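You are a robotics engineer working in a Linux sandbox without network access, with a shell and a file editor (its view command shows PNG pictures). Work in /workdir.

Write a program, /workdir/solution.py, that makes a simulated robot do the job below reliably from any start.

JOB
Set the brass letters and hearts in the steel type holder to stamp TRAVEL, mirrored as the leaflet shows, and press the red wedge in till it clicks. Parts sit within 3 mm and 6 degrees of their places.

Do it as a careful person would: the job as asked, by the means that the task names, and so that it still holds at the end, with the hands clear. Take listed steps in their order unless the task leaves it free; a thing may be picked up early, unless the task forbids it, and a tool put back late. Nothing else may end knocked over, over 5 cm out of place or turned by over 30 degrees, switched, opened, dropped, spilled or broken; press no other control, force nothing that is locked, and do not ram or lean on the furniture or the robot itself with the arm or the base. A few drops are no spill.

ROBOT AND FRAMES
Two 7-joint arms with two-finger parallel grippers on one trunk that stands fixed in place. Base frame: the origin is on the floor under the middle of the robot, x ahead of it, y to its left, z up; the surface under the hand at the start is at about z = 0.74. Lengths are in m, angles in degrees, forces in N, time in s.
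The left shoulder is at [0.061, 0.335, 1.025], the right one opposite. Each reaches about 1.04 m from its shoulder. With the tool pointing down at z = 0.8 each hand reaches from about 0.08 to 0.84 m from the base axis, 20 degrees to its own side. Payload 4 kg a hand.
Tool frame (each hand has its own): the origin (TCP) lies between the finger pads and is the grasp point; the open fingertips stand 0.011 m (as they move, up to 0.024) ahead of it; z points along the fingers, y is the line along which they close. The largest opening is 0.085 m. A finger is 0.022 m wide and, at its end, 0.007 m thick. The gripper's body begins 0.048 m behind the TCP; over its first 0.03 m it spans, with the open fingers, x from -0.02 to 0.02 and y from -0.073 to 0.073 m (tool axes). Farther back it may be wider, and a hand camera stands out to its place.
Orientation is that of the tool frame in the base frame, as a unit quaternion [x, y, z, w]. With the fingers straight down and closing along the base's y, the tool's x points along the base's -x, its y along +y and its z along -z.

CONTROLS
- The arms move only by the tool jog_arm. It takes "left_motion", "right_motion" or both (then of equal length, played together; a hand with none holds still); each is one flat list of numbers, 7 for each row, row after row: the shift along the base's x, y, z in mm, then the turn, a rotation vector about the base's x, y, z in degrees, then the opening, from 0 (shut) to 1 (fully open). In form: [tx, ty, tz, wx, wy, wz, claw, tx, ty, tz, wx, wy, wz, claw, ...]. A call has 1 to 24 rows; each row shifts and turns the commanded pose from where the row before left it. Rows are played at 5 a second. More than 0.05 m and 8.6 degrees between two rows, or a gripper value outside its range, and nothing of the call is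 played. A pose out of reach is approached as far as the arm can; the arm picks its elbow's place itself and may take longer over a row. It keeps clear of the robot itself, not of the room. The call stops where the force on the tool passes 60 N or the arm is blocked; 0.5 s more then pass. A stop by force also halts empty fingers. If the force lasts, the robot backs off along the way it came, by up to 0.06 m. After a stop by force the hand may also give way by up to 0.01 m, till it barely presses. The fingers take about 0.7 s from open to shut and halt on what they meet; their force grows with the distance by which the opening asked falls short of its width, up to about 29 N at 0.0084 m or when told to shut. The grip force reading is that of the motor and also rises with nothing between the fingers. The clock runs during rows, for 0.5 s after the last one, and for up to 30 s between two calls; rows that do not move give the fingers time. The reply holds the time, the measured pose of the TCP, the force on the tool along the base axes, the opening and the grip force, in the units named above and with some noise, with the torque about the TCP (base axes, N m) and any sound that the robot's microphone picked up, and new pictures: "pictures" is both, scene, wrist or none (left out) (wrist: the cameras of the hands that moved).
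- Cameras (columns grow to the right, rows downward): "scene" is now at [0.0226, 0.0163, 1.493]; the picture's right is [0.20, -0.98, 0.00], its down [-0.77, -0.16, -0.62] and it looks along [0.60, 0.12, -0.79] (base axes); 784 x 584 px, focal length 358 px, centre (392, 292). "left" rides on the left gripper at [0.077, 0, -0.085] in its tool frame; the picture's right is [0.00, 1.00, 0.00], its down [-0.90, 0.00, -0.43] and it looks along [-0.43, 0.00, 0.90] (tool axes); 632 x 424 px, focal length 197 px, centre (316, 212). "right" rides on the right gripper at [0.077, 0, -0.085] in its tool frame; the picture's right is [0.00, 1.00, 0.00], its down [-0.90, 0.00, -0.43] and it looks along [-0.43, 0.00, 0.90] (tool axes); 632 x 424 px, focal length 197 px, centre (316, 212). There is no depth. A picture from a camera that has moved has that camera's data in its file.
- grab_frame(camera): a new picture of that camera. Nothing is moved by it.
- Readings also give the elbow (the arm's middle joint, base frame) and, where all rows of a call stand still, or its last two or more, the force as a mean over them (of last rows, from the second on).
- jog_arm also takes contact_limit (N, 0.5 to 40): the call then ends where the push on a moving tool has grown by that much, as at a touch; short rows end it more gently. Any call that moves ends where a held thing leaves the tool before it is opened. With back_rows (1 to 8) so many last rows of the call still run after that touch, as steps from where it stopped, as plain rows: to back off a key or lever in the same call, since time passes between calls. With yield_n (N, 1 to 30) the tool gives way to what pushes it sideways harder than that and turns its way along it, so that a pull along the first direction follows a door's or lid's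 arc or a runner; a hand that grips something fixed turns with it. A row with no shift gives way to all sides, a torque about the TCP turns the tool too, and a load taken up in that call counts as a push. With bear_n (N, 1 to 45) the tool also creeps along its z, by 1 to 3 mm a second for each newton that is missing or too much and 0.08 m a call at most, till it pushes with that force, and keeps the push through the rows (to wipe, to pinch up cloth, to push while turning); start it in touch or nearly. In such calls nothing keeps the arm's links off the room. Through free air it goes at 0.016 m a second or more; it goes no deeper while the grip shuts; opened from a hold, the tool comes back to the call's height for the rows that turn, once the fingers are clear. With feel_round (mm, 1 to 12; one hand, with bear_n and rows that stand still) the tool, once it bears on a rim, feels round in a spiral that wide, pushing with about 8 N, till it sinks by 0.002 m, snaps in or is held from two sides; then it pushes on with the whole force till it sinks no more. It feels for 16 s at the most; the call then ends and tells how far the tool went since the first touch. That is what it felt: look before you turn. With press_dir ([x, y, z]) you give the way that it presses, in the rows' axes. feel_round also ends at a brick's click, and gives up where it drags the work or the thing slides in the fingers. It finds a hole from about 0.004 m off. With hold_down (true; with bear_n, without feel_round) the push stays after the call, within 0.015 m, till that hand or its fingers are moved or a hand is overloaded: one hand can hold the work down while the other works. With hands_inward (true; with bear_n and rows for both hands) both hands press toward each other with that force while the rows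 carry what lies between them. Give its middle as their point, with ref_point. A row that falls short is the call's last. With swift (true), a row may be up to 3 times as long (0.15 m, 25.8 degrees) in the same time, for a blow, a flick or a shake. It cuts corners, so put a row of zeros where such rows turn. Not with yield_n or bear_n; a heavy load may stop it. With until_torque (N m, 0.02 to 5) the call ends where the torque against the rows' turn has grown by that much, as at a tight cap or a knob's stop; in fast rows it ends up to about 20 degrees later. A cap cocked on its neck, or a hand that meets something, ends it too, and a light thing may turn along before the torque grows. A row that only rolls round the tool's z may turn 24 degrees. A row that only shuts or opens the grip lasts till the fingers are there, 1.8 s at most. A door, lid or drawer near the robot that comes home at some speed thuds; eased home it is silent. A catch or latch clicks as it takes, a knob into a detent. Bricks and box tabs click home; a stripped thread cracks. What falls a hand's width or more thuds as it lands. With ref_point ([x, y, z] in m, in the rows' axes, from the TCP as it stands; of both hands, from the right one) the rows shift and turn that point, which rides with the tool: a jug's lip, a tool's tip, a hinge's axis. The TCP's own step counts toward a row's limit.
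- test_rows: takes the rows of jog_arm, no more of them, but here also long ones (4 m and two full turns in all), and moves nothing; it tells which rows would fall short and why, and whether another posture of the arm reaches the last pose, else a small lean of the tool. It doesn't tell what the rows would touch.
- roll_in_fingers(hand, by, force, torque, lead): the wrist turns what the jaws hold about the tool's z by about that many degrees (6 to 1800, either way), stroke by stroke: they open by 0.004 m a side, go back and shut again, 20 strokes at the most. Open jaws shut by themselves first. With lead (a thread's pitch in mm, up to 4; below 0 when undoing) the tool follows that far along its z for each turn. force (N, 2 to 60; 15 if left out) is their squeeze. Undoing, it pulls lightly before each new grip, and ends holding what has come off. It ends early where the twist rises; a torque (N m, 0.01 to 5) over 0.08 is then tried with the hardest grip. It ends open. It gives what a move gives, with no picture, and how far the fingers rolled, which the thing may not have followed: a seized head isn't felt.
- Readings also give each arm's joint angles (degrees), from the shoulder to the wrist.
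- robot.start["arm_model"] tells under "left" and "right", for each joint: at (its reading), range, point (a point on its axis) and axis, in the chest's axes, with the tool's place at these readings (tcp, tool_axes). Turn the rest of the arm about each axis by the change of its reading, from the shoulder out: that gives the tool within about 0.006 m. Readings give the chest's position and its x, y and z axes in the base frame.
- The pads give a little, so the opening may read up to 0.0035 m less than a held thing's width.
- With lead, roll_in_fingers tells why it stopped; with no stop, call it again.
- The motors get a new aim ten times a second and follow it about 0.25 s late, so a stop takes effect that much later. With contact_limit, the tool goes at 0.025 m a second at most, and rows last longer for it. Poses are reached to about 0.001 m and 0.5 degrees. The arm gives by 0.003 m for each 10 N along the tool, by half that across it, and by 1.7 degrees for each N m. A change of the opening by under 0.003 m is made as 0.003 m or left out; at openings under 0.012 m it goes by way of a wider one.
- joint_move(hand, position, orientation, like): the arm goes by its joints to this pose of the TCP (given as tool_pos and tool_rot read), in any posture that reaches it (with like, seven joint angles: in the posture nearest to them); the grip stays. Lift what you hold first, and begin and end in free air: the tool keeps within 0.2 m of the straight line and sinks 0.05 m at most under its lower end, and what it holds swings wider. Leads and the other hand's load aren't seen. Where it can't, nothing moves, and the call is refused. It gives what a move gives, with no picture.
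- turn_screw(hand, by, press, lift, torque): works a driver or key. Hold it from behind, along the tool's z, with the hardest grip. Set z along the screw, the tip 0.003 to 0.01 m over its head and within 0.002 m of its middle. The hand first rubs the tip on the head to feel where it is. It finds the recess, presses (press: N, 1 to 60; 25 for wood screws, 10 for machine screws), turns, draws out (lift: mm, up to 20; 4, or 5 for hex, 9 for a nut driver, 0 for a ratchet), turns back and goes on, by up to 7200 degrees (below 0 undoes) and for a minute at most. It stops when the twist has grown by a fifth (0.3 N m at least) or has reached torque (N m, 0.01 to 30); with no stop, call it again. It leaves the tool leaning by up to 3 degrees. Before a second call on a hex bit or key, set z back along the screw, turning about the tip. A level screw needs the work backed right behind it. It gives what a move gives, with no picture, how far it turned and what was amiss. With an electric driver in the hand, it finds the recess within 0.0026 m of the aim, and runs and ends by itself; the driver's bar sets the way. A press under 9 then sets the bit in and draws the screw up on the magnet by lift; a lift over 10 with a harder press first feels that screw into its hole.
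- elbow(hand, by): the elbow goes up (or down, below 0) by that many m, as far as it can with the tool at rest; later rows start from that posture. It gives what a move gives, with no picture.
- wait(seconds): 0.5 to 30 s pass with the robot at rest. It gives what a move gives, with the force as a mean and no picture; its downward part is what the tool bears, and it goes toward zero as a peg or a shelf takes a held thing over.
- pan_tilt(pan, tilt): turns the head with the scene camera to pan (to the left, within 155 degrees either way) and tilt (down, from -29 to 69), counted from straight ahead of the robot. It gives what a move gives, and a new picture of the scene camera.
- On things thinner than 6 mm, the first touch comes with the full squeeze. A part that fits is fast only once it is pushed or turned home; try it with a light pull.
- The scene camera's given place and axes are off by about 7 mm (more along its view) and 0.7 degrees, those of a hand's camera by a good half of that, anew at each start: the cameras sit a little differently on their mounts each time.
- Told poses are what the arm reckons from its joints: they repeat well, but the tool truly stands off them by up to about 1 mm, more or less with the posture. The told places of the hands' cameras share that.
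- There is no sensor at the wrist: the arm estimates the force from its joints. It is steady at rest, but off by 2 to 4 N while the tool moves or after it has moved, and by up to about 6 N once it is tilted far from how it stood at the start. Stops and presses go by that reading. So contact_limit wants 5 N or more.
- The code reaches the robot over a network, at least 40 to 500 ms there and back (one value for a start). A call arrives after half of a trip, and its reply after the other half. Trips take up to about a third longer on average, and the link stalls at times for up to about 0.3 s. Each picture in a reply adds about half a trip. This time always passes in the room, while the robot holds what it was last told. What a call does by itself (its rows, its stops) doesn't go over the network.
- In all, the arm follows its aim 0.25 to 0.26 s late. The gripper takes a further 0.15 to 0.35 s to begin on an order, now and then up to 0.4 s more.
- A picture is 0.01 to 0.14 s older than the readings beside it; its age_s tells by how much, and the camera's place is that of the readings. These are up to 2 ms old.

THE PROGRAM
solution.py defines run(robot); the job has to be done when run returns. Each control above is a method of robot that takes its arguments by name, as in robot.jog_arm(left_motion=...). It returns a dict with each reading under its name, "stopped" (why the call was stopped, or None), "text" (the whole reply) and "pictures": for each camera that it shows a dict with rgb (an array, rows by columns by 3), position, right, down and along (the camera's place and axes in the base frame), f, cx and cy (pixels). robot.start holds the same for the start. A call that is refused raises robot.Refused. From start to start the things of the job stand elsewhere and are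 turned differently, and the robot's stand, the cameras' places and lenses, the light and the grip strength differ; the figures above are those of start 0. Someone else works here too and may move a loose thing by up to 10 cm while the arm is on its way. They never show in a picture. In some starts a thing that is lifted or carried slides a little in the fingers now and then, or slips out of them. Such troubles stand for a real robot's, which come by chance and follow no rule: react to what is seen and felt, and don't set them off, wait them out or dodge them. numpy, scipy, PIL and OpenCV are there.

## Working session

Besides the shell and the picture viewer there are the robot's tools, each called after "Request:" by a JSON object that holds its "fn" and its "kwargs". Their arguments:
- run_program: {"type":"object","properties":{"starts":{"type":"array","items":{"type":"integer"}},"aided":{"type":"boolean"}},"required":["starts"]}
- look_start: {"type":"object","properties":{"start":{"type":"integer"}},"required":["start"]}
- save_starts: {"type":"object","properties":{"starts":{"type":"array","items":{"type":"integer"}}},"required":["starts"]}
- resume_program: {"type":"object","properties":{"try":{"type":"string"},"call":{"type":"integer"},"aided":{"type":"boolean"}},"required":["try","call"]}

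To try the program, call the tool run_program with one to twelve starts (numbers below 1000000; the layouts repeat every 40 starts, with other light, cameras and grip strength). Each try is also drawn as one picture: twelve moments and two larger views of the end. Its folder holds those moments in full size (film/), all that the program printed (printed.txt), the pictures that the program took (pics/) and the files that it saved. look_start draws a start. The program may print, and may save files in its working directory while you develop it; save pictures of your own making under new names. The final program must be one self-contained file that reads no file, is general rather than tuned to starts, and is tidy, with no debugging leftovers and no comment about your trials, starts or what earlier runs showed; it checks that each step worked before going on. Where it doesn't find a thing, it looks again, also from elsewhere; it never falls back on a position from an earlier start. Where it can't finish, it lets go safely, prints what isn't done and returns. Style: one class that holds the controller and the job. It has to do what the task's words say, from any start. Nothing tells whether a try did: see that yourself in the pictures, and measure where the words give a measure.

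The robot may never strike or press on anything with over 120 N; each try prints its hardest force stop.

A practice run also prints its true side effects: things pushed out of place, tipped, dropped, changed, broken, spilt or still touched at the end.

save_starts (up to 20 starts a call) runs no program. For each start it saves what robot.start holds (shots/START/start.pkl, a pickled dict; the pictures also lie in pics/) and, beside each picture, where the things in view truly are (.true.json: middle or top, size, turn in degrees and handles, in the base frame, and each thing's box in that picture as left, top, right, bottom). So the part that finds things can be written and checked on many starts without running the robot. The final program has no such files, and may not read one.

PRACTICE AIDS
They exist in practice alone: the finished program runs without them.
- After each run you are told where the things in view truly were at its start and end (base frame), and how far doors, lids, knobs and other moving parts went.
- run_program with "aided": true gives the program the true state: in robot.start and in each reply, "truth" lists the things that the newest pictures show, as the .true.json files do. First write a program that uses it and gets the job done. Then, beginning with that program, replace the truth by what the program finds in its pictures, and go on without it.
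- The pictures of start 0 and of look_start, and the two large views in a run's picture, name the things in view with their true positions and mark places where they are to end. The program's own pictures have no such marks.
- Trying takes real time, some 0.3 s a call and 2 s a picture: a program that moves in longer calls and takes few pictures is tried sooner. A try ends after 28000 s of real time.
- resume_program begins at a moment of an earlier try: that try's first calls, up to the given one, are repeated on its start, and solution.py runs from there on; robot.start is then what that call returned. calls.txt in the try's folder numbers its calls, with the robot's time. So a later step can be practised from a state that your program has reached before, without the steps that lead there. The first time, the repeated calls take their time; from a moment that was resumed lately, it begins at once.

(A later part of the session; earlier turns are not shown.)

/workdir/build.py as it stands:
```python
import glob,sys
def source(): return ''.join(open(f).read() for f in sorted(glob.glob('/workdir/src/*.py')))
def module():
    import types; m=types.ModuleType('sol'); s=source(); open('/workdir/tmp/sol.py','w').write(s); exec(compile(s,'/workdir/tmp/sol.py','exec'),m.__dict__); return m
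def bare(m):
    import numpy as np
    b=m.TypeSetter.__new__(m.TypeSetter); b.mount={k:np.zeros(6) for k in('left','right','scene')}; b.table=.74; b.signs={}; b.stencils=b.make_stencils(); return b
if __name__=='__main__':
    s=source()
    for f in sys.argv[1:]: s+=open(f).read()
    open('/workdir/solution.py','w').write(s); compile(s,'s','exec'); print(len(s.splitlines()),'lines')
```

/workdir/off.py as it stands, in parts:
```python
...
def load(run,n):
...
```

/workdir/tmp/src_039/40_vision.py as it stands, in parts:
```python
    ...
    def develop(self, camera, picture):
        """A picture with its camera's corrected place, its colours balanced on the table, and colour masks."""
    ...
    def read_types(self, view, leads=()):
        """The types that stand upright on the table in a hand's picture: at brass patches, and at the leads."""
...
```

Request:
{"fn": "run_program", "kwargs": {"starts": [337,338,339,340,341]}}

```text
start 337: the program ran to its end; ended at 685 s after 363 calls; force stops 0; side effects: none; picture: runs/045_start337/film.png
truly, at the start (base frame, m): brass heart middle [0.719, 0.198, 0.752], turned 179.0 degrees; letter l type middle [0.555, 0.203, 0.752], turned 140.0 degrees; letter e type middle [0.507, -0.156, 0.752], turned -147.0 degrees; letter v type middle [0.577, 0.25, 0.752], turned 70.0 degrees; letter a type middle [0.652, -0.199, 0.752], turned 134.0 degrees; letter r type middle [0.42, 0.239, 0.752], turned -8.0 degrees; letter t type middle [0.5, -0.077, 0.752], turned -165.0 degrees; brass heart middle [0.703, -0.149, 0.752], turned -57.0 degrees; locking wedge middle [0.686, 0.311, 0.748], turned -116.0 degrees; letter k type middle [0.555, -0.19, 0.752], turned -88.0 degrees; letter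 f type middle [0.655, -0.12, 0.752], turned -93.0 degrees; letter y type middle [0.667, 0.18, 0.752], turned -86.0 degrees; steel type holder middle [0.56, 0.018, 0.749], turned -90.0 degrees; corner post middle [0.55, -0.43, 0.798], turned -90.0 degrees; letter p type middle [0.667, 0.06, 0.752], turned -88.0 degrees; corner post middle [0.61, -0.43, 0.798], turned -90.0 degrees
truly, at the end (base frame, m): brass heart middle [0.561, -0.073, 0.76], turned -90.0 degrees; letter l type middle [0.561, 0.035, 0.76], turned -90.0 degrees; letter e type middle [0.561, 0.018, 0.76], turned -90.0 degrees; letter v type middle [0.561, 0.0, 0.76], turned -90.0 degrees; letter a type middle [0.56, -0.02, 0.76], turned -90.0 degrees; letter r type middle [0.561, -0.04, 0.76], turned -90.0 degrees; letter t type middle [0.561, -0.057, 0.76], turned -90.0 degrees; brass heart middle [0.561, 0.051, 0.76], turned -90.0 degrees; locking wedge middle [0.56, -0.09, 0.759], turned 90.0 degrees; brass candle cup middle [0.355, 0.518, 0.752], turned -180.0 degrees; brass candle cup middle [0.355, 0.59, 0.752], turned -180.0 degrees; brass candle cup middle [0.355, 0.446, 0.752], turned -180.0 degrees; brass candle cup middle [0.415, 0.554, 0.752], turned -180.0 degrees; brass candle cup middle [0.415, 0.482, 0.752], turned -180.0 degrees; five figure middle [0.52, 0.518, 0.776], turned -90.0 degrees; corner post middle [0.55, -0.49, 0.798], turned -90.0 degrees
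The E is not in the fingers and has to be picked up again.
The E is not in the fingers and has to be picked up again.
TRAVEL is set, and the wedge has clicked.

start 338: the program ran to its end; ended at 637 s after 338 calls; force stops 0; side effects: none; picture: runs/045_start338/film.png
truly, at the start (base frame, m): brass heart middle [0.78, 0.299, 0.752], turned 39.0 degrees; letter l type middle [0.671, 0.307, 0.752], turned 59.0 degrees; letter e type middle [0.486, -0.001, 0.752], turned 70.0 degrees; letter v type middle [0.605, 0.362, 0.752], turned 15.0 degrees; letter a type middle [0.738, 0.281, 0.752], turned -68.0 degrees; letter r type middle [0.745, 0.057, 0.752], turned -31.0 degrees; letter t type middle [0.611, -0.147, 0.752], turned 19.0 degrees; brass heart middle [0.553, 0.005, 0.752], turned -4.0 degrees; locking wedge middle [0.695, 0.369, 0.748], turned 40.0 degrees; brass candle cup middle [0.455, 0.496, 0.752], turned 180.0 degrees; heart figure middle [0.62, 0.5, 0.769], turned -90.0 degrees; brass candle cup middle [0.515, 0.532, 0.752], turned 180.0 degrees; brass candle cup middle [0.455, 0.568, 0.752], turned 180.0 degrees; letter k type middle [0.655, -0.14, 0.752], turned -88.0 degrees; five figure middle [0.62, 0.568, 0.776], turned -90.0 degrees; steel type holder middle [0.66, 0.068, 0.749], turned -90.0 degrees
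truly, at the end (base frame, m): brass heart middle [0.66, -0.023, 0.76], turned -90.0 degrees; letter l type middle [0.66, 0.085, 0.76], turned -90.0 degrees; letter e type middle [0.66, 0.068, 0.76], turned -90.0 degrees; letter v type middle [0.66, 0.05, 0.76], turned -90.0 degrees; letter a type middle [0.66, 0.03, 0.76], turned -90.0 degrees; letter r type middle [0.66, 0.01, 0.76], turned -90.0 degrees; letter t type middle [0.66, -0.007, 0.76], turned -90.0 degrees; brass heart middle [0.66, 0.101, 0.76], turned -90.0 degrees; locking wedge middle [0.66, -0.04, 0.759], turned -90.0 degrees; brass candle cup middle [0.455, 0.496, 0.752], turned 180.0 degrees; brass candle cup middle [0.455, 0.568, 0.752], turned 180.0 degrees; brass candle cup middle [0.455, 0.64, 0.752], turned 180.0 degrees; brass candle cup middle [0.515, 0.532, 0.752], turned 180.0 degrees; brass candle cup middle [0.515, 0.604, 0.752], turned 180.0 degrees; heart figure middle [0.62, 0.5, 0.769], turned -90.0 degrees; five figure middle [0.62, 0.568, 0.776], turned -90.0 degrees
The V is not in the fingers and has to be picked up again.
TRAVEL is set, and the wedge has clicked.

start 339: the program ran to its end; ended at 753 s after 414 calls; force stops 0; side effects: none; picture: runs/045_start339/film.png
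truly, at the start (base frame, m): brass heart middle [0.731, 0.279, 0.752], turned -5.0 degrees; letter l type middle [0.454, 0.216, 0.752], turned -74.0 degrees; letter e type middle [0.452, -0.073, 0.752], turned 28.0 degrees; letter v type middle [0.678, 0.056, 0.752], turned 67.0 degrees; letter a type middle [0.666, -0.198, 0.752], turned -60.0 degrees; letter r type middle [0.633, 0.31, 0.752], turned 66.0 degrees; letter t type middle [0.555, -0.15, 0.752], turned -98.0 degrees; brass heart middle [0.508, 0.084, 0.752], turned 130.0 degrees; locking wedge middle [0.449, 0.27, 0.748], turned -44.0 degrees; letter k type middle [0.605, -0.14, 0.752], turned -88.0 degrees; corner post middle [0.6, -0.38, 0.798], turned -90.0 degrees; corner post middle [0.66, -0.38, 0.798], turned -90.0 degrees; letter y type middle [0.717, 0.23, 0.752], turned -86.0 degrees; corner post middle [0.6, -0.44, 0.798], turned -90.0 degrees; steel type holder middle [0.61, 0.068, 0.749], turned -90.0 degrees; letter f type middle [0.705, -0.07, 0.752], turned -93.0 degrees
truly, at the end (base frame, m): brass heart middle [0.61, -0.023, 0.76], turned -90.0 degrees; letter l type middle [0.61, 0.085, 0.76], turned -90.0 degrees; letter e type middle [0.611, 0.068, 0.76], turned -90.0 degrees; letter v type middle [0.611, 0.05, 0.76], turned -90.0 degrees; letter a type middle [0.61, 0.03, 0.76], turned -90.0 degrees; letter r type middle [0.611, 0.01, 0.76], turned -90.0 degrees; letter t type middle [0.611, -0.007, 0.76], turned -90.0 degrees; brass heart middle [0.61, 0.101, 0.76], turned -90.0 degrees; locking wedge middle [0.61, -0.04, 0.759], turned 90.0 degrees; brass candle cup middle [0.405, 0.496, 0.752], turned -180.0 degrees; brass candle cup middle [0.405, 0.568, 0.752],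 turned -180.0 degrees; brass candle cup middle [0.465, 0.532, 0.752], turned -180.0 degrees; brass candle cup middle [0.405, 0.64, 0.752], turned -180.0 degrees; brass candle cup middle [0.465, 0.604, 0.752], turned -180.0 degrees; heart figure middle [0.57, 0.5, 0.769], turned -90.0 degrees; five figure middle [0.57, 0.568, 0.776], turned -90.0 degrees
The heart is not in the fingers and has to be picked up again.
TRAVEL is set, and the wedge has clicked.

start 340: the program ran to its end; ended at 940 s after 423 calls; force stops 0; side effects: none; picture: runs/045_start340/film.png
truly, at the start (base frame, m): brass heart middle [0.583, 0.398, 0.752], turned 94.0 degrees; letter l type middle [0.66, 0.107, 0.752], turned 102.0 degrees; letter e type middle [0.48, -0.229, 0.752], turned -17.0 degrees; letter v type middle [0.554, 0.344, 0.752], turned -65.0 degrees; letter a type middle [0.625, -0.131, 0.752], turned 167.0 degrees; letter r type middle [0.37, 0.217, 0.752], turned -68.0 degrees; letter t type middle [0.542, -0.149, 0.752], turned -117.0 degrees; brass heart middle [0.457, -0.11, 0.752], turned -66.0 degrees; locking wedge middle [0.682, 0.44, 0.748], turned -67.0 degrees; corner post middle [0.55, -0.28, 0.798], turned -90.0 degrees; steel type holder middle [0.56, 0.168, 0.749], turned -90.0 degrees; corner post middle [0.55, -0.34, 0.798], turned -90.0 degrees; corner post middle [0.61, -0.28, 0.798], turned -90.0 degrees; letter y type middle [0.667, 0.33, 0.752], turned -86.0 degrees; letter p type middle [0.667, 0.21, 0.752], turned -88.0 degrees; letter k type middle [0.555, -0.04, 0.752], turned -88.0 degrees
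truly, at the end (base frame, m): brass heart middle [0.56, 0.076, 0.76], turned -90.0 degrees; letter l type middle [0.56, 0.185, 0.76], turned -90.0 degrees; letter e type middle [0.56, 0.168, 0.76], turned -90.0 degrees; letter v type middle [0.56, 0.15, 0.76], turned -90.0 degrees; letter a type middle [0.56, 0.129, 0.76], turned -90.0 degrees; letter r type middle [0.56, 0.11, 0.76], turned -90.0 degrees; letter t type middle [0.56, 0.093, 0.76], turned -90.0 degrees; brass heart middle [0.56, 0.201, 0.76], turned -90.0 degrees; locking wedge middle [0.56, 0.059, 0.759], turned 90.0 degrees; brass candle cup middle [0.355, 0.596, 0.752], turned 180.0 degrees; brass candle cup middle [0.415, 0.632, 0.752], turned 180.0 degrees; brass candle cup middle [0.355, 0.668, 0.752], turned 180.0 degrees; heart figure middle [0.52, 0.6, 0.769], turned -90.0 degrees; brass candle cup middle [0.415, 0.704, 0.752], turned 180.0 degrees; five figure middle [0.52, 0.668, 0.776], turned -90.0 degrees; brass candle cup middle [0.355, 0.74, 0.752], turned 180.0 degrees
The E is not in the fingers and has to be picked up again.
The E is not in the fingers and has to be picked up again.
TRAVEL is set, and the wedge has clicked.

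start 341: the program ran to its end; ended at 696 s after 359 calls; force stops 0; side effects: none; picture: runs/045_start341/film.png
truly, at the start (base frame, m): brass heart middle [0.517, 0.13, 0.752], turned -131.0 degrees; letter l type middle [0.712, 0.146, 0.752], turned -101.0 degrees; letter e type middle [0.638, -0.4, 0.752], turned -24.0 degrees; letter v type middle [0.714, 0.266, 0.752], turned -14.0 degrees; letter a type middle [0.501, -0.111, 0.752], turned 92.0 degrees; letter r type middle [0.587, 0.142, 0.752], turned 58.0 degrees; letter t type middle [0.574, -0.26, 0.752], turned -134.0 degrees; brass heart middle [0.598, -0.333, 0.752], turned 72.0 degrees; locking wedge middle [0.683, 0.224, 0.748], turned -81.0 degrees; letter k type middle [0.655, -0.24, 0.752], turned -88.0 degrees; corner post middle [0.65, -0.48, 0.798], turned -90.0 degrees; steel type holder middle [0.66, -0.032, 0.749], turned -90.0 degrees; brass candle cup middle [0.455, 0.396, 0.752], turned 180.0 degrees; corner post middle [0.71, -0.48, 0.798], turned -90.0 degrees; letter f type middle [0.755, -0.17, 0.752], turned -93.0 degrees; corner post middle [0.65, -0.54, 0.798], turned -90.0 degrees
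truly, at the end (base frame, m): brass heart middle [0.66, 0.001, 0.76], turned -90.0 degrees; letter l type middle [0.66, -0.015, 0.76], turned -90.0 degrees; letter e type middle [0.66, -0.032, 0.76], turned -90.0 degrees; letter v type middle [0.66, -0.05, 0.76], turned -90.0 degrees; letter a type middle [0.66, -0.07, 0.76], turned -90.0 degrees; letter r type middle [0.66, -0.09, 0.76], turned -90.0 degrees; letter t type middle [0.66, -0.107, 0.76], turned -90.0 degrees; brass heart middle [0.66, -0.123, 0.76], turned -90.0 degrees; locking wedge middle [0.66, -0.14, 0.759], turned 90.0 degrees; brass candle cup middle [0.455, 0.54, 0.752], turned 180.0 degrees; brass candle cup middle [0.455, 0.468, 0.752], turned 180.0 degrees; brass candle cup middle [0.455, 0.396, 0.752], turned 180.0 degrees; brass candle cup middle [0.515, 0.504, 0.752], turned 180.0 degrees; brass candle cup middle [0.515, 0.432, 0.752], turned 180.0 degrees; flower figure middle [0.62, 0.536, 0.773], turned -90.0 degrees; five figure middle [0.62, 0.468, 0.776], turned -90.0 degrees
TRAVEL is set, and the wedge has clicked.
```

```bash
cd /workdir; cat runs/044_start333/calls.txt; ls runs/044_start333/pics; cat off.py vload.py
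```

```text
1 2.6 s jog_arm
2 5.8 s jog_arm
3 5.8 s grab_frame
4 10.9 s jog_arm
5 13.6 s jog_arm
6 14.8 s jog_arm
7 16.9 s jog_arm
8 17.0 s grab_frame
9 19.5 s jog_arm
10 19.6 s grab_frame
11 22.5 s jog_arm
12 22.6 s grab_frame
13 25.3 s jog_arm
14 25.4 s grab_frame
15 28.8 s jog_arm
16 28.9 s grab_frame
17 33.8 s jog_arm
000_left.json
000_left.png
000_right.json
000_right.png
000_scene.json
000_scene.png
004_scene.json
004_scene.png
011_left.json
011_left.png
013_left.json
013_left.png
016_left.json
016_left.png
018_left.json
018_left.png
021_left.json
021_left.png
# offline planner state at picture n of a run
import pickle,numpy as np,build,re,types
m=build.module(); MM=.001; UP=m.UP
def load(run,n):
    V=__import__('vload').vload('runs/'+run); k=V[n]; st=int(re.search(r'start(\d+)',run)[1])%40
    start=pickle.load(open(f'shots/{st}/start.pkl','rb')); b=m.TypeSetter(types.SimpleNamespace(start=start))
    b.holder=k['holder']; b.count=k['count']; b.parts=[b.new_part(*p[:3],match=.99) for p in k['parts']]; b.heights=k['heights'].astype(float); b.bounds=b.heights.copy(); b.V=V
    b.map_heights=lambda:None
    for v in V[:n+1]: b.mount[v['camera']]=v['mount']
    b.view=lambda i:b.develop(V[i]['camera'],V[i]['pic'])
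    b.scene=b.view([i for i in range(n+1) if V[i]['camera']=='scene'][-1]); b.mark_bare(b.scene)
    return b
def show(b,plans,n=6):
    for g in sorted(plans,key=lambda g:g.cost)[:n]:
        y,l=b.yaw_and_lean(g.pose[1]); print(g.hand,'cost %.1f'%g.cost,g.pose[0].round(4),'yaw %.0f lean %.0f open %.0f'%(y,np.linalg.norm(l),g.opening/MM),'burden %.1f'%b.burden(g.hand,g.pose),'crowd %.1f'%b.crowding(g.pose,g.opening,b.boxes(g.part)))
import pickle,os
def vload(d):
    if os.path.exists(d+'/views.pkl'): return pickle.load(open(d+'/views.pkl','rb'))
    V=[]; f=open(d+'/views.seq','rb')
    try:
        while 1: V.append(pickle.load(f))
    except EOFError: return V
```

View /workdir/runs/044_start333/film.png

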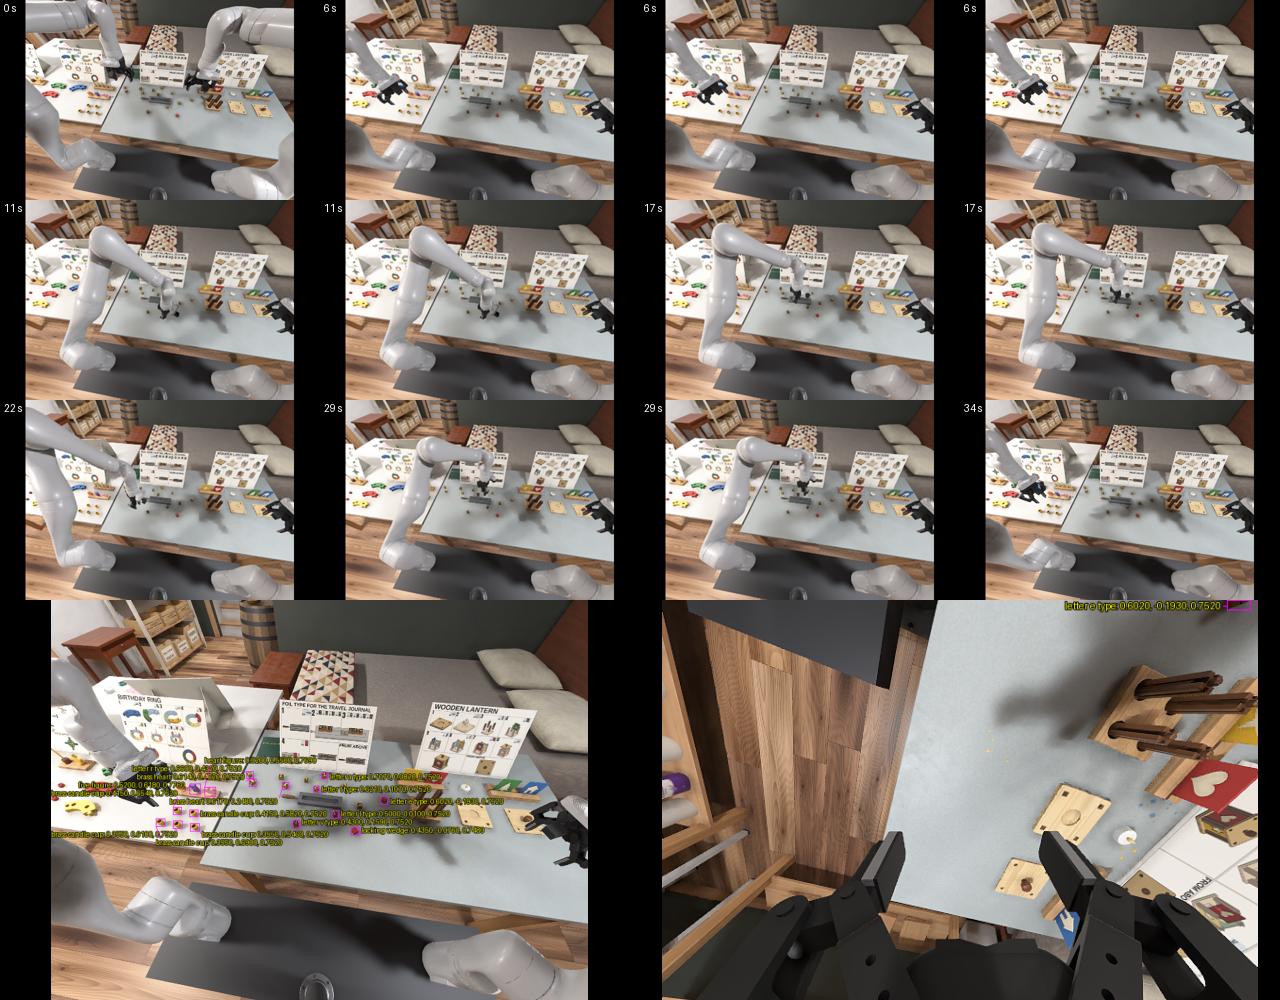

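```bash
cd /workdir; python - <<'E'
import cv2,numpy as np,glob
fs=sorted(glob.glob('runs/044_start333/pics/0[12]*_left.png'))
t=[cv2.imread(f)[:300] for f in fs]; t.append(t[0]*0)
cv2.imwrite('tmp/a.png',np.vstack([np.hstack(t[i:i+2]) for i in range(0,6,2)]))
E
for f in runs/044_start333/pics/0[12]*_left.json; do cat $f; echo; done
```

```text
{"position": [0.4884, 0.0243, 0.8956], "right": [-0.9386, 0.345, 0.0024], "down": [0.3117, 0.8449, 0.4347], "along": [0.1481, 0.4087, -0.9006], "f": 196.8, "cx": 316.0, "cy": 212.0, "age_s": 0.086}
{"position": [0.6081, 0.121, 0.8951], "right": [-0.9387, 0.3448, 0.0024], "down": [0.3114, 0.8447, 0.4353], "along": [0.148, 0.4094, -0.9003], "f": 196.8, "cx": 316.0, "cy": 212.0, "age_s": 0.069}
{"position": [0.4164, 0.1711, 0.896], "right": [-0.9387, 0.3448, -0.0002], "down": [0.3114, 0.8483, 0.4283], "along": [0.1479, 0.402, -0.9036], "f": 196.8, "cx": 316.0, "cy": 212.0, "age_s": 0.069}
{"position": [0.6504, 0.1741, 0.8961], "right": [-0.9659, -0.2588, -0.0001], "down": [-0.234, 0.8734, 0.4271], "along": [-0.1104, 0.4126, -0.9042], "f": 196.8, "cx": 316.0, "cy": 212.0, "age_s": 0.078}
{"position": [0.6383, -0.0073, 0.8958], "right": [-0.8686, -0.4954, 0.0022], "down": [-0.4459, 0.7837, 0.4325], "along": [-0.216, 0.3747, -0.9017], "f": 196.8, "cx": 316.0, "cy": 212.0, "age_s": 0.067}
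```

View /workdir/tmp/a.png

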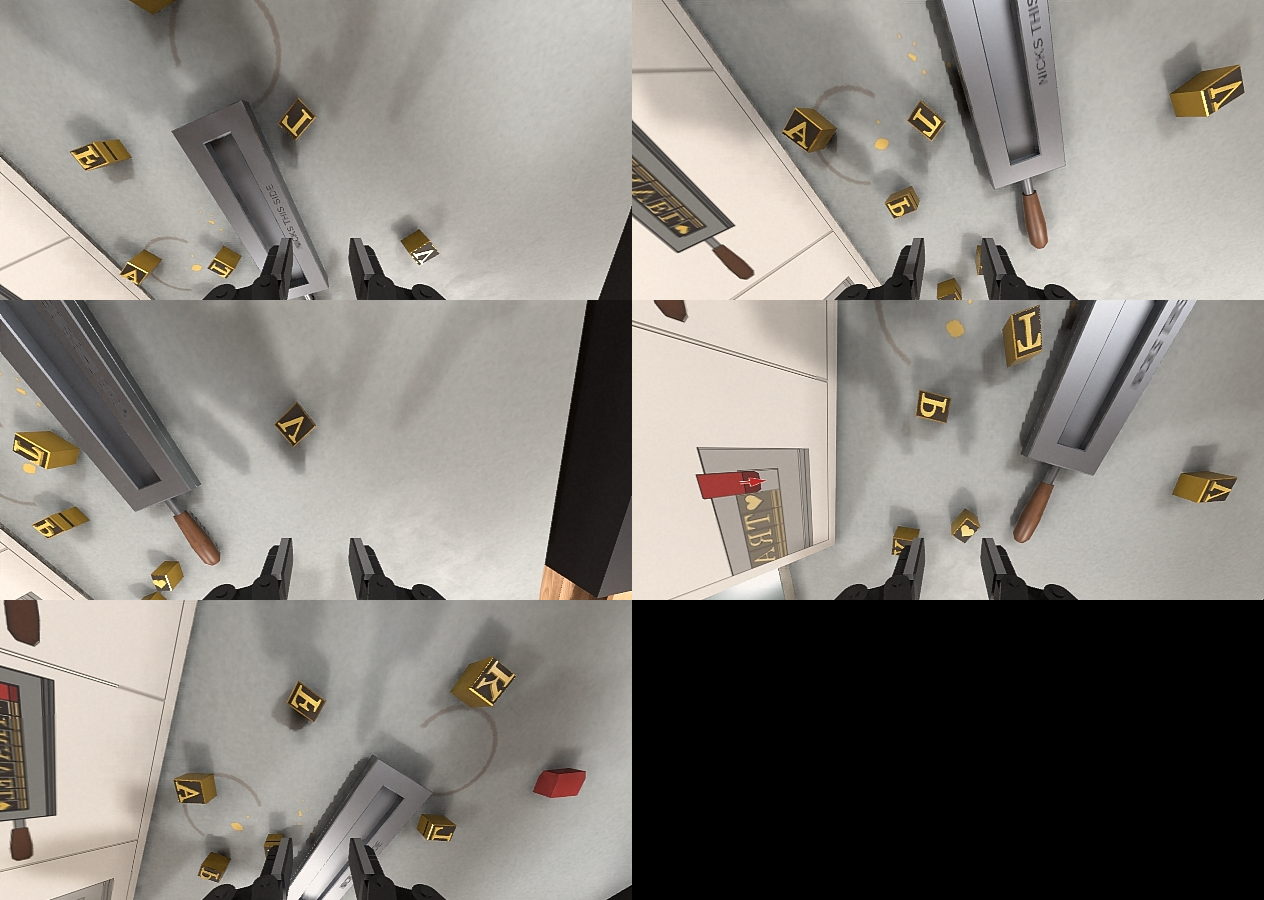

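```bash
cd /workdir; cp solution.py tmp/clean_042.py; cat > devprobe.py <<'E'

class Probe(TypeSetter):
    def play(s,hand,poses,gap=None,rest=0,**o):
        poses=list(poses); r=super().play(hand,poses,gap,rest,**o)
        print('play',hand,r,o,'goal',poses and poses[-1][0].round(4),'|',s.state['stopped'],s.state[hand+'_tool_pos'],'F',s.state[hand+'_contact_force'],'gap',s.state[hand+'_finger_gap'],s.state[hand+'_grasp_force'])
        return r
    def feel_table(s,hand):
        super().feel_table(hand); print('table',s.table); raise RuntimeError('probe only')
def run(robot): Probe(robot).run()
E
python build.py devprobe.py; grep -h "^ *[0-9.]* table" runs/0[23]*/log.txt | awk '{print $3,$4}' | sort | uniq -c | sort -k2,3 | head -40; ls runs/044_start333/film
```

```text
1605 lines
      1 0.74 0.7377
      3 0.74 0.7387
      1 0.74 0.7388
      1 0.74 0.739
      2 0.74 0.7391
      1 0.74 0.7392
      2 0.74 0.7393
      5 0.74 0.7394
      5 0.74 0.7395
      7 0.74 0.7396
      9 0.74 0.7397
      3 0.74 0.7398
      6 0.74 0.7399
      6 0.74 0.74
      4 0.74 0.7401
      4 0.74 0.7402
      2 0.74 0.7403
      3 0.74 0.7404
      2 0.74 0.7405
      2 0.74 0.7407
      1 0.74 0.7821
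00_0s.png
01_6s.png
02_6s.png
03_6s.png
04_11s.png
05_11s.png
06_17s.png
07_17s.png
08_22s.png
09_29s.png
10_29s.png
11_34s.png
```

Request:
{"fn": "run_program", "kwargs": {"starts": [333], "aided": true}}

```text
start 333: the program ran to its end; ended at 21 s after 7 calls; force stops 0; side effects: none; picture: runs/046_start333/film.png
truly, at the start (base frame, m): brass heart middle [0.614, 0.402, 0.752], turned -124.0 degrees; letter l type middle [0.5, 0.01, 0.752], turned 116.0 degrees; letter e type middle [0.602, -0.193, 0.752], turned -37.0 degrees; letter v type middle [0.43, 0.159, 0.752], turned -70.0 degrees; letter a type middle [0.707, 0.082, 0.752], turned 116.0 degrees; letter r type middle [0.66, 0.432, 0.752], turned 137.0 degrees; letter t type middle [0.621, 0.107, 0.752], turned 31.0 degrees; brass heart middle [0.617, 0.248, 0.752], turned 158.0 degrees; locking wedge middle [0.435, -0.076, 0.748], turned -54.0 degrees; letter k type middle [0.555, -0.09, 0.752], turned -88.0 degrees; corner post middle [0.55, -0.33, 0.798], turned -90.0 degrees; letter y type middle [0.667, 0.28, 0.752], turned -86.0 degrees; corner post middle [0.61, -0.33, 0.798], turned -90.0 degrees; steel type holder middle [0.56, 0.118, 0.749], turned -90.0 degrees; corner post middle [0.55, -0.39, 0.798], turned -90.0 degrees; letter p type middle [0.667, 0.16, 0.752], turned -88.0 degrees
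truly, at the end (base frame, m): brass heart middle [0.614, 0.402, 0.752], turned -124.0 degrees; letter l type middle [0.5, 0.01, 0.752], turned 116.0 degrees; letter e type middle [0.602, -0.193, 0.752], turned -37.0 degrees; letter v type middle [0.43, 0.159, 0.752], turned -70.0 degrees; letter a type middle [0.707, 0.082, 0.752], turned 116.0 degrees; letter r type middle [0.66, 0.432, 0.752], turned 137.0 degrees; letter t type middle [0.621, 0.107, 0.752], turned 31.0 degrees; brass heart middle [0.617, 0.248, 0.752], turned 158.0 degrees; locking wedge middle [0.435, -0.076, 0.748], turned -54.0 degrees; brass candle cup middle [0.355, 0.546, 0.752], turned 180.0 degrees; brass candle cup middle [0.355, 0.618, 0.752], turned 180.0 degrees; brass candle cup middle [0.415, 0.582, 0.752], turned 180.0 degrees; brass candle cup middle [0.415, 0.654, 0.752], turned 180.0 degrees; heart figure middle [0.52, 0.55, 0.769], turned -90.0 degrees; brass candle cup middle [0.355, 0.69, 0.752], turned 180.0 degrees; five figure middle [0.52, 0.618, 0.776], turned -90.0 degrees
play left True {} goal [0.33 0.52 1.  ] | None [0.3303, 0.5196, 1.0002] F [0.1, 0.1, 0.2] gap 0.0853 0.1
play right True {} goal [ 0.33 -0.52  1.  ] | None [0.3309, -0.5187, 1.0003] F [-1.3, -1.8, 0.2] gap 0.0853 0.1
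play left True {} goal [0.4    0.02   0.7783] | None [0.4006, 0.0185, 0.7786] F [-0.6, 0.4, 1.0] gap 0.0 28.9
play left False {'contact_limit': 6} goal [0.4002 0.0194 0.7504] | stopped in row 11 (left hand): the force on the tool changed by as much as was asked; the commanded pose now lies on the row's line, as far along as the tool got [0.4002, 0.0187, 0.7635] F [0.1, 0.2, 2.2] gap 0.0 29.0
play left True {} goal [0.4002 0.0187 0.7935] | None [0.3997, 0.0193, 0.7921] F [0.2, -0.9, 0.5] gap 0.0 29.0
table 0.74
play left True {} goal [0.33 0.52 1.  ] | None [0.3311, 0.5199, 1.0] F [0.3, -0.3, -0.3] gap 0.0 28.8
Not done, as probe only: heart, L, E, V, A, R, T, heart, wedge still to be set.
```

```bash
cd /workdir; cat runs/046_start333/calls.txt; cat > solution.py <<'E'
def run(robot):
    print(robot.start['text'])
E
```

```text
1 3.4 s jog_arm
2 6.5 s jog_arm
3 6.6 s grab_frame
4 11.7 s jog_arm
5 14.4 s jog_arm
6 16.4 s jog_arm
7 20.9 s jog_arm
```

Request:
{"fn": "resume_program", "kwargs": {"try": "044_start333", "call": 5}}

```text
start 333: the program ran to its end; ended at 14 s after 0 calls; force stops 0; side effects: none; picture: runs/047_start333/film.png
truly, at the start (base frame, m): brass heart middle [0.614, 0.402, 0.752], turned -124.0 degrees; letter l type middle [0.5, 0.01, 0.752], turned 116.0 degrees; letter e type middle [0.602, -0.193, 0.752], turned -37.0 degrees; letter v type middle [0.43, 0.159, 0.752], turned -70.0 degrees; letter a type middle [0.707, 0.082, 0.752], turned 116.0 degrees; letter r type middle [0.66, 0.432, 0.752], turned 137.0 degrees; letter t type middle [0.621, 0.107, 0.752], turned 31.0 degrees; brass heart middle [0.617, 0.248, 0.752], turned 158.0 degrees; locking wedge middle [0.435, -0.076, 0.748], turned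 -54.0 degrees; letter k type middle [0.555, -0.09, 0.752], turned -88.0 degrees; corner post middle [0.55, -0.33, 0.798], turned -90.0 degrees; letter y type middle [0.667, 0.28, 0.752], turned -86.0 degrees; corner post middle [0.61, -0.33, 0.798], turned -90.0 degrees; steel type holder middle [0.56, 0.118, 0.749], turned -90.0 degrees; corner post middle [0.55, -0.39, 0.798], turned -90.0 degrees; letter p type middle [0.667, 0.16, 0.752], turned -88.0 degrees
truly, at the end (base frame, m): brass heart middle [0.614, 0.402, 0.752], turned -124.0 degrees; letter l type middle [0.5, 0.01, 0.752], turned 116.0 degrees; letter e type middle [0.602, -0.193, 0.752], turned -37.0 degrees; letter v type middle [0.43, 0.159, 0.752], turned -70.0 degrees; letter r type middle [0.66, 0.432, 0.752], turned 137.0 degrees; letter t type middle [0.621, 0.107, 0.752], turned 31.0 degrees; brass heart middle [0.617, 0.248, 0.752], turned 158.0 degrees; locking wedge middle [0.435, -0.076, 0.748], turned -54.0 degrees; steel type holder middle [0.56, 0.118, 0.749], turned -90.0 degrees; letter k type middle [0.555, -0.09, 0.752], turned -88.0 degrees; letter f type middle [0.655, -0.02, 0.752], turned -93.0 degrees; letter p type middle [0.667, 0.16, 0.752], turned -88.0 degrees; corner post middle [0.55, -0.39, 0.798], turned -90.0 degrees; corner post middle [0.55, -0.33, 0.798], turned -90.0 degrees; lantern base middle [0.585, -0.56, 0.746], turned -90.0 degrees; corner post middle [0.61, -0.39, 0.798], turned -90.0 degrees
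time_s: 13.6
left_tool_pos: [0.4005, 0.019, 0.7632]
left_tool_rot: [-0.573, 0.82, -0.001, 0.0]
left_contact_force: [-0.6, 0.6, 2.3]
left_wrist_torque: [-0.22, -0.21, -0.07]
left_finger_gap: 0.0
left_grasp_force: 18.6
left_joint angles: [20.4, 48.7, -34.6, 102.5, 40.1, 41.6, 33.2]
left_elbow: [0.357, 0.2269, 1.3051]
right_tool_pos: [0.3308, -0.5192, 1.0005]
right_tool_rot: [0.573, 0.82, 0.002, 0.0]
right_contact_force: [-1.8, -0.8, 0.2]
right_wrist_torque: [-0.04, -0.31, 0.2]
right_finger_gap: 0.0853
right_grasp_force: 0.0
right_joint angles: [-42.5, 6.6, -7.9, 108.6, 0.7, 65.0, 144.4]
right_elbow: [0.091, -0.366, 1.4432]
left joints allow a turn about the tool's z of: [160.0, -300.0]
chest position: [-0.0001, 0.0, 1.0248]
chest axes: [[1.0, 0.0, 0.0], [0.0, 1.0, 0.0], [0.0, 0.0, 1.0]]
head pan, tilt: [8.7, 54.2]
stopped in row 11 (left hand): the force on the tool changed by as much as was asked; the commanded pose now lies on the row's line, as far along as the tool got
```

```bash
cd /workdir; python build.py; python - <<'E'
import glob,json,numpy as np
for d in sorted(glob.glob('runs/04[0-5]_start*')):
    out=[]
    for h in('left','right'):
        fs=sorted(glob.glob(d+f'/pics/*_{h}.json'))[1:2]
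        out+=[round((json.load(open(f))['position'][2]-.905)*1000,1) for f in fs]
    print(d[5:],out,end=' | ')
E
echo; grep -h "mount .* True" runs/0[23]*/log.txt | sed 's/.*\[//; s/\]//' | awk '{print $1,$2,$3,$4,$5,$6}' | python -c "
import sys,numpy as np
a=np.loadtxt(sys.stdin); print(len(a),a.std(0).round(2),np.abs(a).max(0))"; cat runs/044_start333/pics/000_left.json
```

```text
1596 lines
040_start302 [-1.0, 0.0] | 040_start303 [-0.7, 0.0] | 040_start304 [-0.8, 0.9] | 040_start305 [-0.7, -0.2] | 040_start306 [-0.2, 1.4] | 040_start307 [-0.9, 0.0] | 041_start308 [-0.5, -1.1] | 041_start309 [-0.9, -0.5] | 041_start310 [-0.9, 0.3] | 041_start311 [-0.6] | 041_start312 [-0.3, 0.8] | 041_start313 [-1.3, 1.0] | 041_start314 [-0.7] | 041_start315 [0.2, 0.7] | 042_start316 [-1.0, -0.3] | 042_start317 [-1.3, 0.4] | 042_start318 [-0.5, 0.0] | 042_start319 [-0.8, 1.0] | 042_start320 [0.0, 0.2] | 042_start321 [0.0, 0.5] | 042_start322 [-0.7, 0.0] | 042_start323 [-0.9, 0.4] | 043_start324 [0.2, 0.4] | 043_start325 [0.0, -0.3] | 043_start326 [-0.6, 0.6] | 043_start327 [-1.2, 0.0] | 043_start328 [0.0, 0.4] | 043_start329 [0.6, -0.4] | 043_start330 [-0.4, 0.6] | 043_start331 [-0.2, 0.0] | 044_start332 [-0.4, 0.2] | 044_start333 [-9.4] | 044_start334 [-0.5, 0.5] | 044_start335 [-0.4, 0.6] | 044_start336 [-0.7, -0.1] | 045_start337 [-0.2, 0.4] | 045_start338 [-0.3, 0.5] | 045_start339 [-0.5, -0.9] | 045_start340 [-1.3, 0.5] | 045_start341 [-0.3, 0.1] | 
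134 [2.52 2.83 4.1  0.24 0.24 0.24] [ 6.52  7.87 10.26  0.73  0.68  0.66]
{"position": [0.3893, 0.2874, 1.1278], "right": [-0.0038, 1.0, 0.0002], "down": [0.9016, 0.0033, 0.4325], "along": [0.4325, 0.0019, -0.9016], "f": 196.8, "cx": 316.0, "cy": 212.0, "age_s": 0.095}
```

```bash
cd /workdir; python - <<'E'
import cv2,numpy as np,glob
t=[]
for f in ['runs/044_start333/film/04_11s.png','runs/044_start333/film/05_11s.png','runs/044_start333/film/06_17s.png']+sorted(glob.glob('runs/047_start333/film/*'))[-1:]:
    im=cv2.imread(f); print(f,im.shape); t.append(cv2.resize(im[220:400,320:500],None,fx=3,fy=3,interpolation=cv2.INTER_CUBIC))
cv2.imwrite('tmp/a.png',np.vstack([np.hstack(t[:2]),np.hstack(t[2:])]))
E
for d in runs/04[2-5]_start33*; do echo $d $(head -8 $d/calls.txt | awk '{print $2}' | tr '\n' ' '); done
```

```text
runs/044_start333/film/04_11s.png (400, 640, 3)
runs/044_start333/film/05_11s.png (400, 640, 3)
runs/044_start333/film/06_17s.png (400, 640, 3)
runs/047_start333/film/11_14s.png (400, 640, 3)
runs/043_start330 3.4 6.4 6.5 11.8 14.4 15.8 18.9 19.0
runs/043_start331 3.0 6.9 7.5 13.3 16.2 17.7 20.3 20.8
runs/044_start332 3.9 7.0 10.2 10.6 16.5 19.5 21.0 23.5
runs/044_start333 2.6 5.8 5.8 10.9 13.6 14.8 16.9 17.0
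runs/044_start334 3.6 7.3 7.5 13.8 16.7 18.0 20.6 20.8
runs/044_start335 2.7 5.7 8.8 9.1 14.7 15.8 16.8 17.8
runs/044_start336 3.4 6.2 6.3 12.0 14.9 16.2 19.3 19.5
runs/045_start337 2.9 6.5 6.7 12.0 14.7 16.8 19.3 19.5
runs/045_start338 5.4 10.8 12.4 16.1 16.2 21.1 23.9 25.1
runs/045_start339 2.8 6.4 6.6 11.9 14.5 15.8 18.1 18.2
```

View /workdir/tmp/a.png

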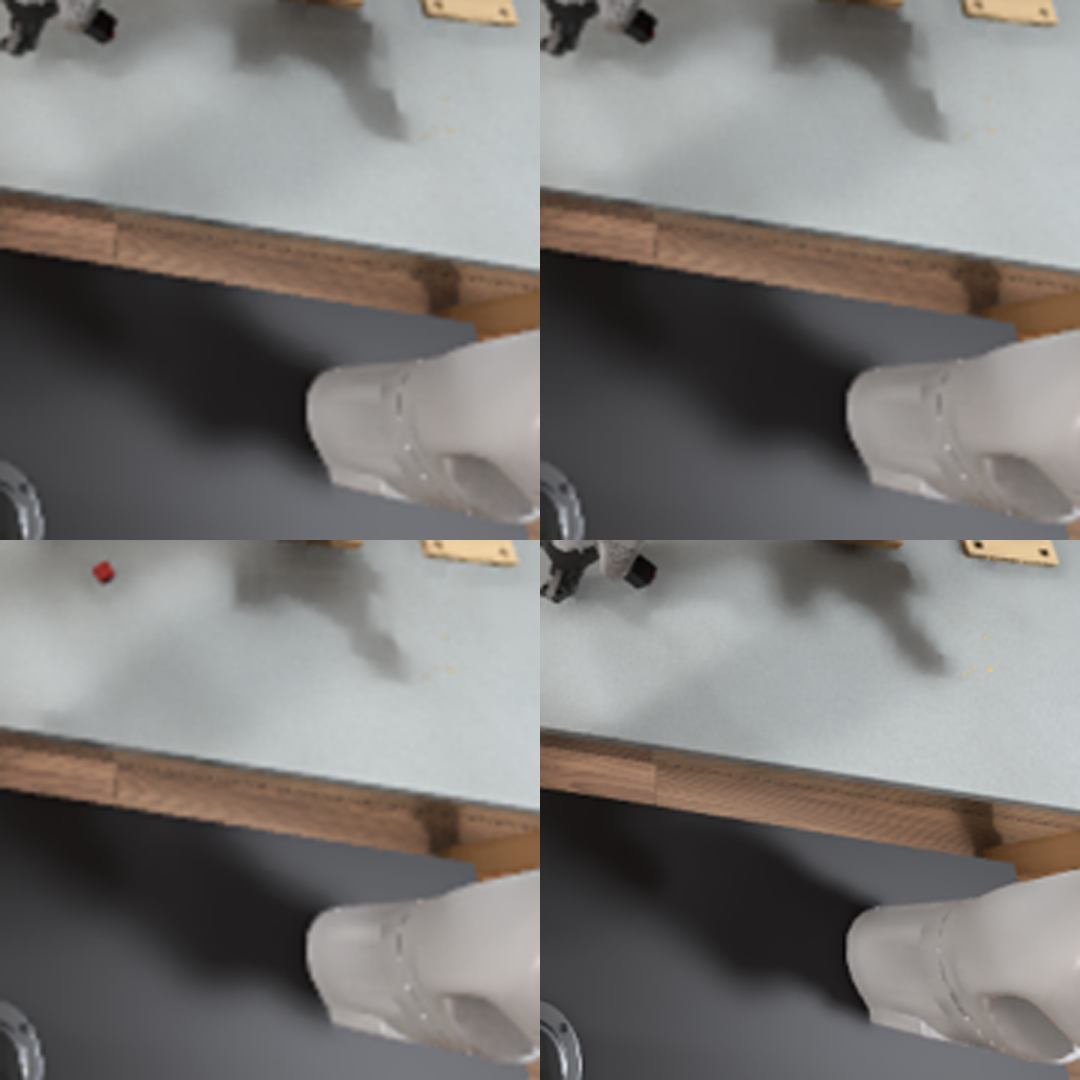

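```bash
cd /workdir; cat > t24.py <<'E'
import build,glob,json,cv2,numpy as np,sys
m=build.module(); b=build.bare(m); b.parts=[]; b.holder=None
def pic(f):
    p=json.load(open(f[:-4]+'.json')); p['rgb']=cv2.imread(f)[...,::-1]; return p
for d in ['044_start333','044_start332','044_start334','045_start337','045_start338','045_start339','043_start324','043_start325']:
    f=sorted(p for p in glob.glob(f'runs/{d}/pics/*.png') if 'scene' not in p and '000_' not in p)[:2]
    row=[]
    for dz in range(-20,21,4):
        b.table=.74+dz/1000; n=[]
        for g in f:
            v=b.develop('left',pic(g)); n+=[p.match for p in b.read_types(v)]
        row.append('%d:%d(%.2f)'%(dz,len(n),max(n,default=0)))
    print(d,*row)
E
python t24.py
```

```text
044_start333 -20:6(0.98) -16:6(0.98) -12:6(0.97) -8:5(0.96) -4:2(0.92) 0:0(0.00) 4:0(0.00) 8:0(0.00) 12:0(0.00) 16:0(0.00) 20:0(0.00)
044_start332 -20:2(0.94) -16:3(0.96) -12:3(0.97) -8:3(0.98) -4:3(0.99) 0:3(0.99) 4:3(0.99) 8:3(0.98) 12:2(0.96) 16:1(0.90) 20:0(0.00)
044_start334 -20:0(0.00) -16:0(0.00) -12:0(0.00) -8:2(0.91) -4:5(0.94) 0:6(0.97) 4:7(0.98) 8:7(0.99) 12:7(0.99) 16:7(0.96) 20:3(0.91)
045_start337 -20:0(0.00) -16:0(0.00) -12:3(0.90) -8:4(0.94) -4:5(0.98) 0:5(0.99) 4:4(0.97) 8:4(0.94) 12:1(0.88) 16:0(0.00) 20:0(0.00)
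045_start338 -20:1(0.92) -16:1(0.93) -12:1(0.95) -8:3(0.96) -4:3(0.97) 0:3(0.98) 4:3(0.98) 8:3(0.98) 12:3(0.98) 16:1(0.97) 20:1(0.95)
045_start339 -20:2(0.91) -16:2(0.93) -12:2(0.95) -8:3(0.96) -4:4(0.97) 0:4(0.99) 4:4(0.99) 8:4(0.99) 12:3(0.98) 16:2(0.97) 20:2(0.94)
043_start324 -20:0(0.00) -16:0(0.00) -12:0(0.00) -8:0(0.00) -4:2(0.91) 0:2(0.96) 4:2(0.98) 8:2(0.97) 12:2(0.92) 16:0(0.00) 20:0(0.00)
043_start325 -20:2(0.90) -16:2(0.92) -12:2(0.94) -8:3(0.95) -4:3(0.97) 0:4(0.98) 4:5(0.99) 8:5(0.99) 12:4(0.98) 16:3(0.97) 20:2(0.95)
```

Request:
{"fn": "save_starts", "kwargs": {"starts": [333,332,334]}}

```text
shots/333: start.pkl, pics/000_scene.true.json, pics/000_right.true.json, pics/000_left.true.json
shots/332: start.pkl, pics/000_scene.true.json, pics/000_right.true.json, pics/000_left.true.json
shots/334: start.pkl, pics/000_scene.true.json, pics/000_right.true.json, pics/000_left.true.json
```

```bash
cd /workdir; python - <<'E'
import pickle,numpy as np,glob
from scipy.spatial.transform import Rotation as R
for st in [333,332,334,13,0,1,2,3]:
    s=pickle.load(open(f'shots/{st}/start.pkl','rb'))
    for h in('left','right'):
        p=s['pictures'][h]; A=R.from_quat(s[h+'_tool_rot']).as_matrix()
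        print(st,h,((np.array(p['position'])-s[h+'_tool_pos'])@A*1000).round(1),p['f'],(np.array(p['along'])@A).round(3))
E
```

```text
333 left [ 72.5  -0.5 -75.7] 196.8 [-0.431 -0.001  0.902]
333 right [ 76.4   0.3 -85.5] 196.8 [-0.429 -0.     0.903]
332 left [ 76.7   0.4 -84.4] 196.8 [-0.43  -0.001  0.903]
332 right [ 77.2   0.  -85.1] 196.8 [-0.429  0.001  0.903]
334 left [ 76.9   0.4 -84.5] 196.8 [-0.431  0.     0.902]
334 right [ 77.    0.2 -85.4] 196.8 [-0.431  0.     0.902]
13 left [ 77.   -0.5 -84.2] 196.8 [-0.431 -0.     0.902]
13 right [ 76.4   0.  -85.4] 196.8 [-0.43   0.     0.903]
0 left [ 76.6   0.5 -84.6] 196.8 [-0.431 -0.001  0.902]
0 right [ 77.    0.1 -85.4] 196.8 [-0.43  -0.     0.903]
1 left [ 76.6   0.2 -84.4] 196.8 [-0.431 -0.001  0.902]
1 right [ 76.9   0.3 -85.3] 196.8 [-0.429 -0.001  0.903]
2 left [ 76.7  -0.5 -84.4] 196.8 [-0.431 -0.     0.902]
2 right [ 76.5   0.2 -85.3] 196.8 [-0.431 -0.001  0.902]
3 left [ 76.8   0.5 -84.7] 196.8 [-0.429  0.     0.903]
3 right [ 77.2  -0.2 -85.3] 196.8 [-0.43   0.001  0.903]
```

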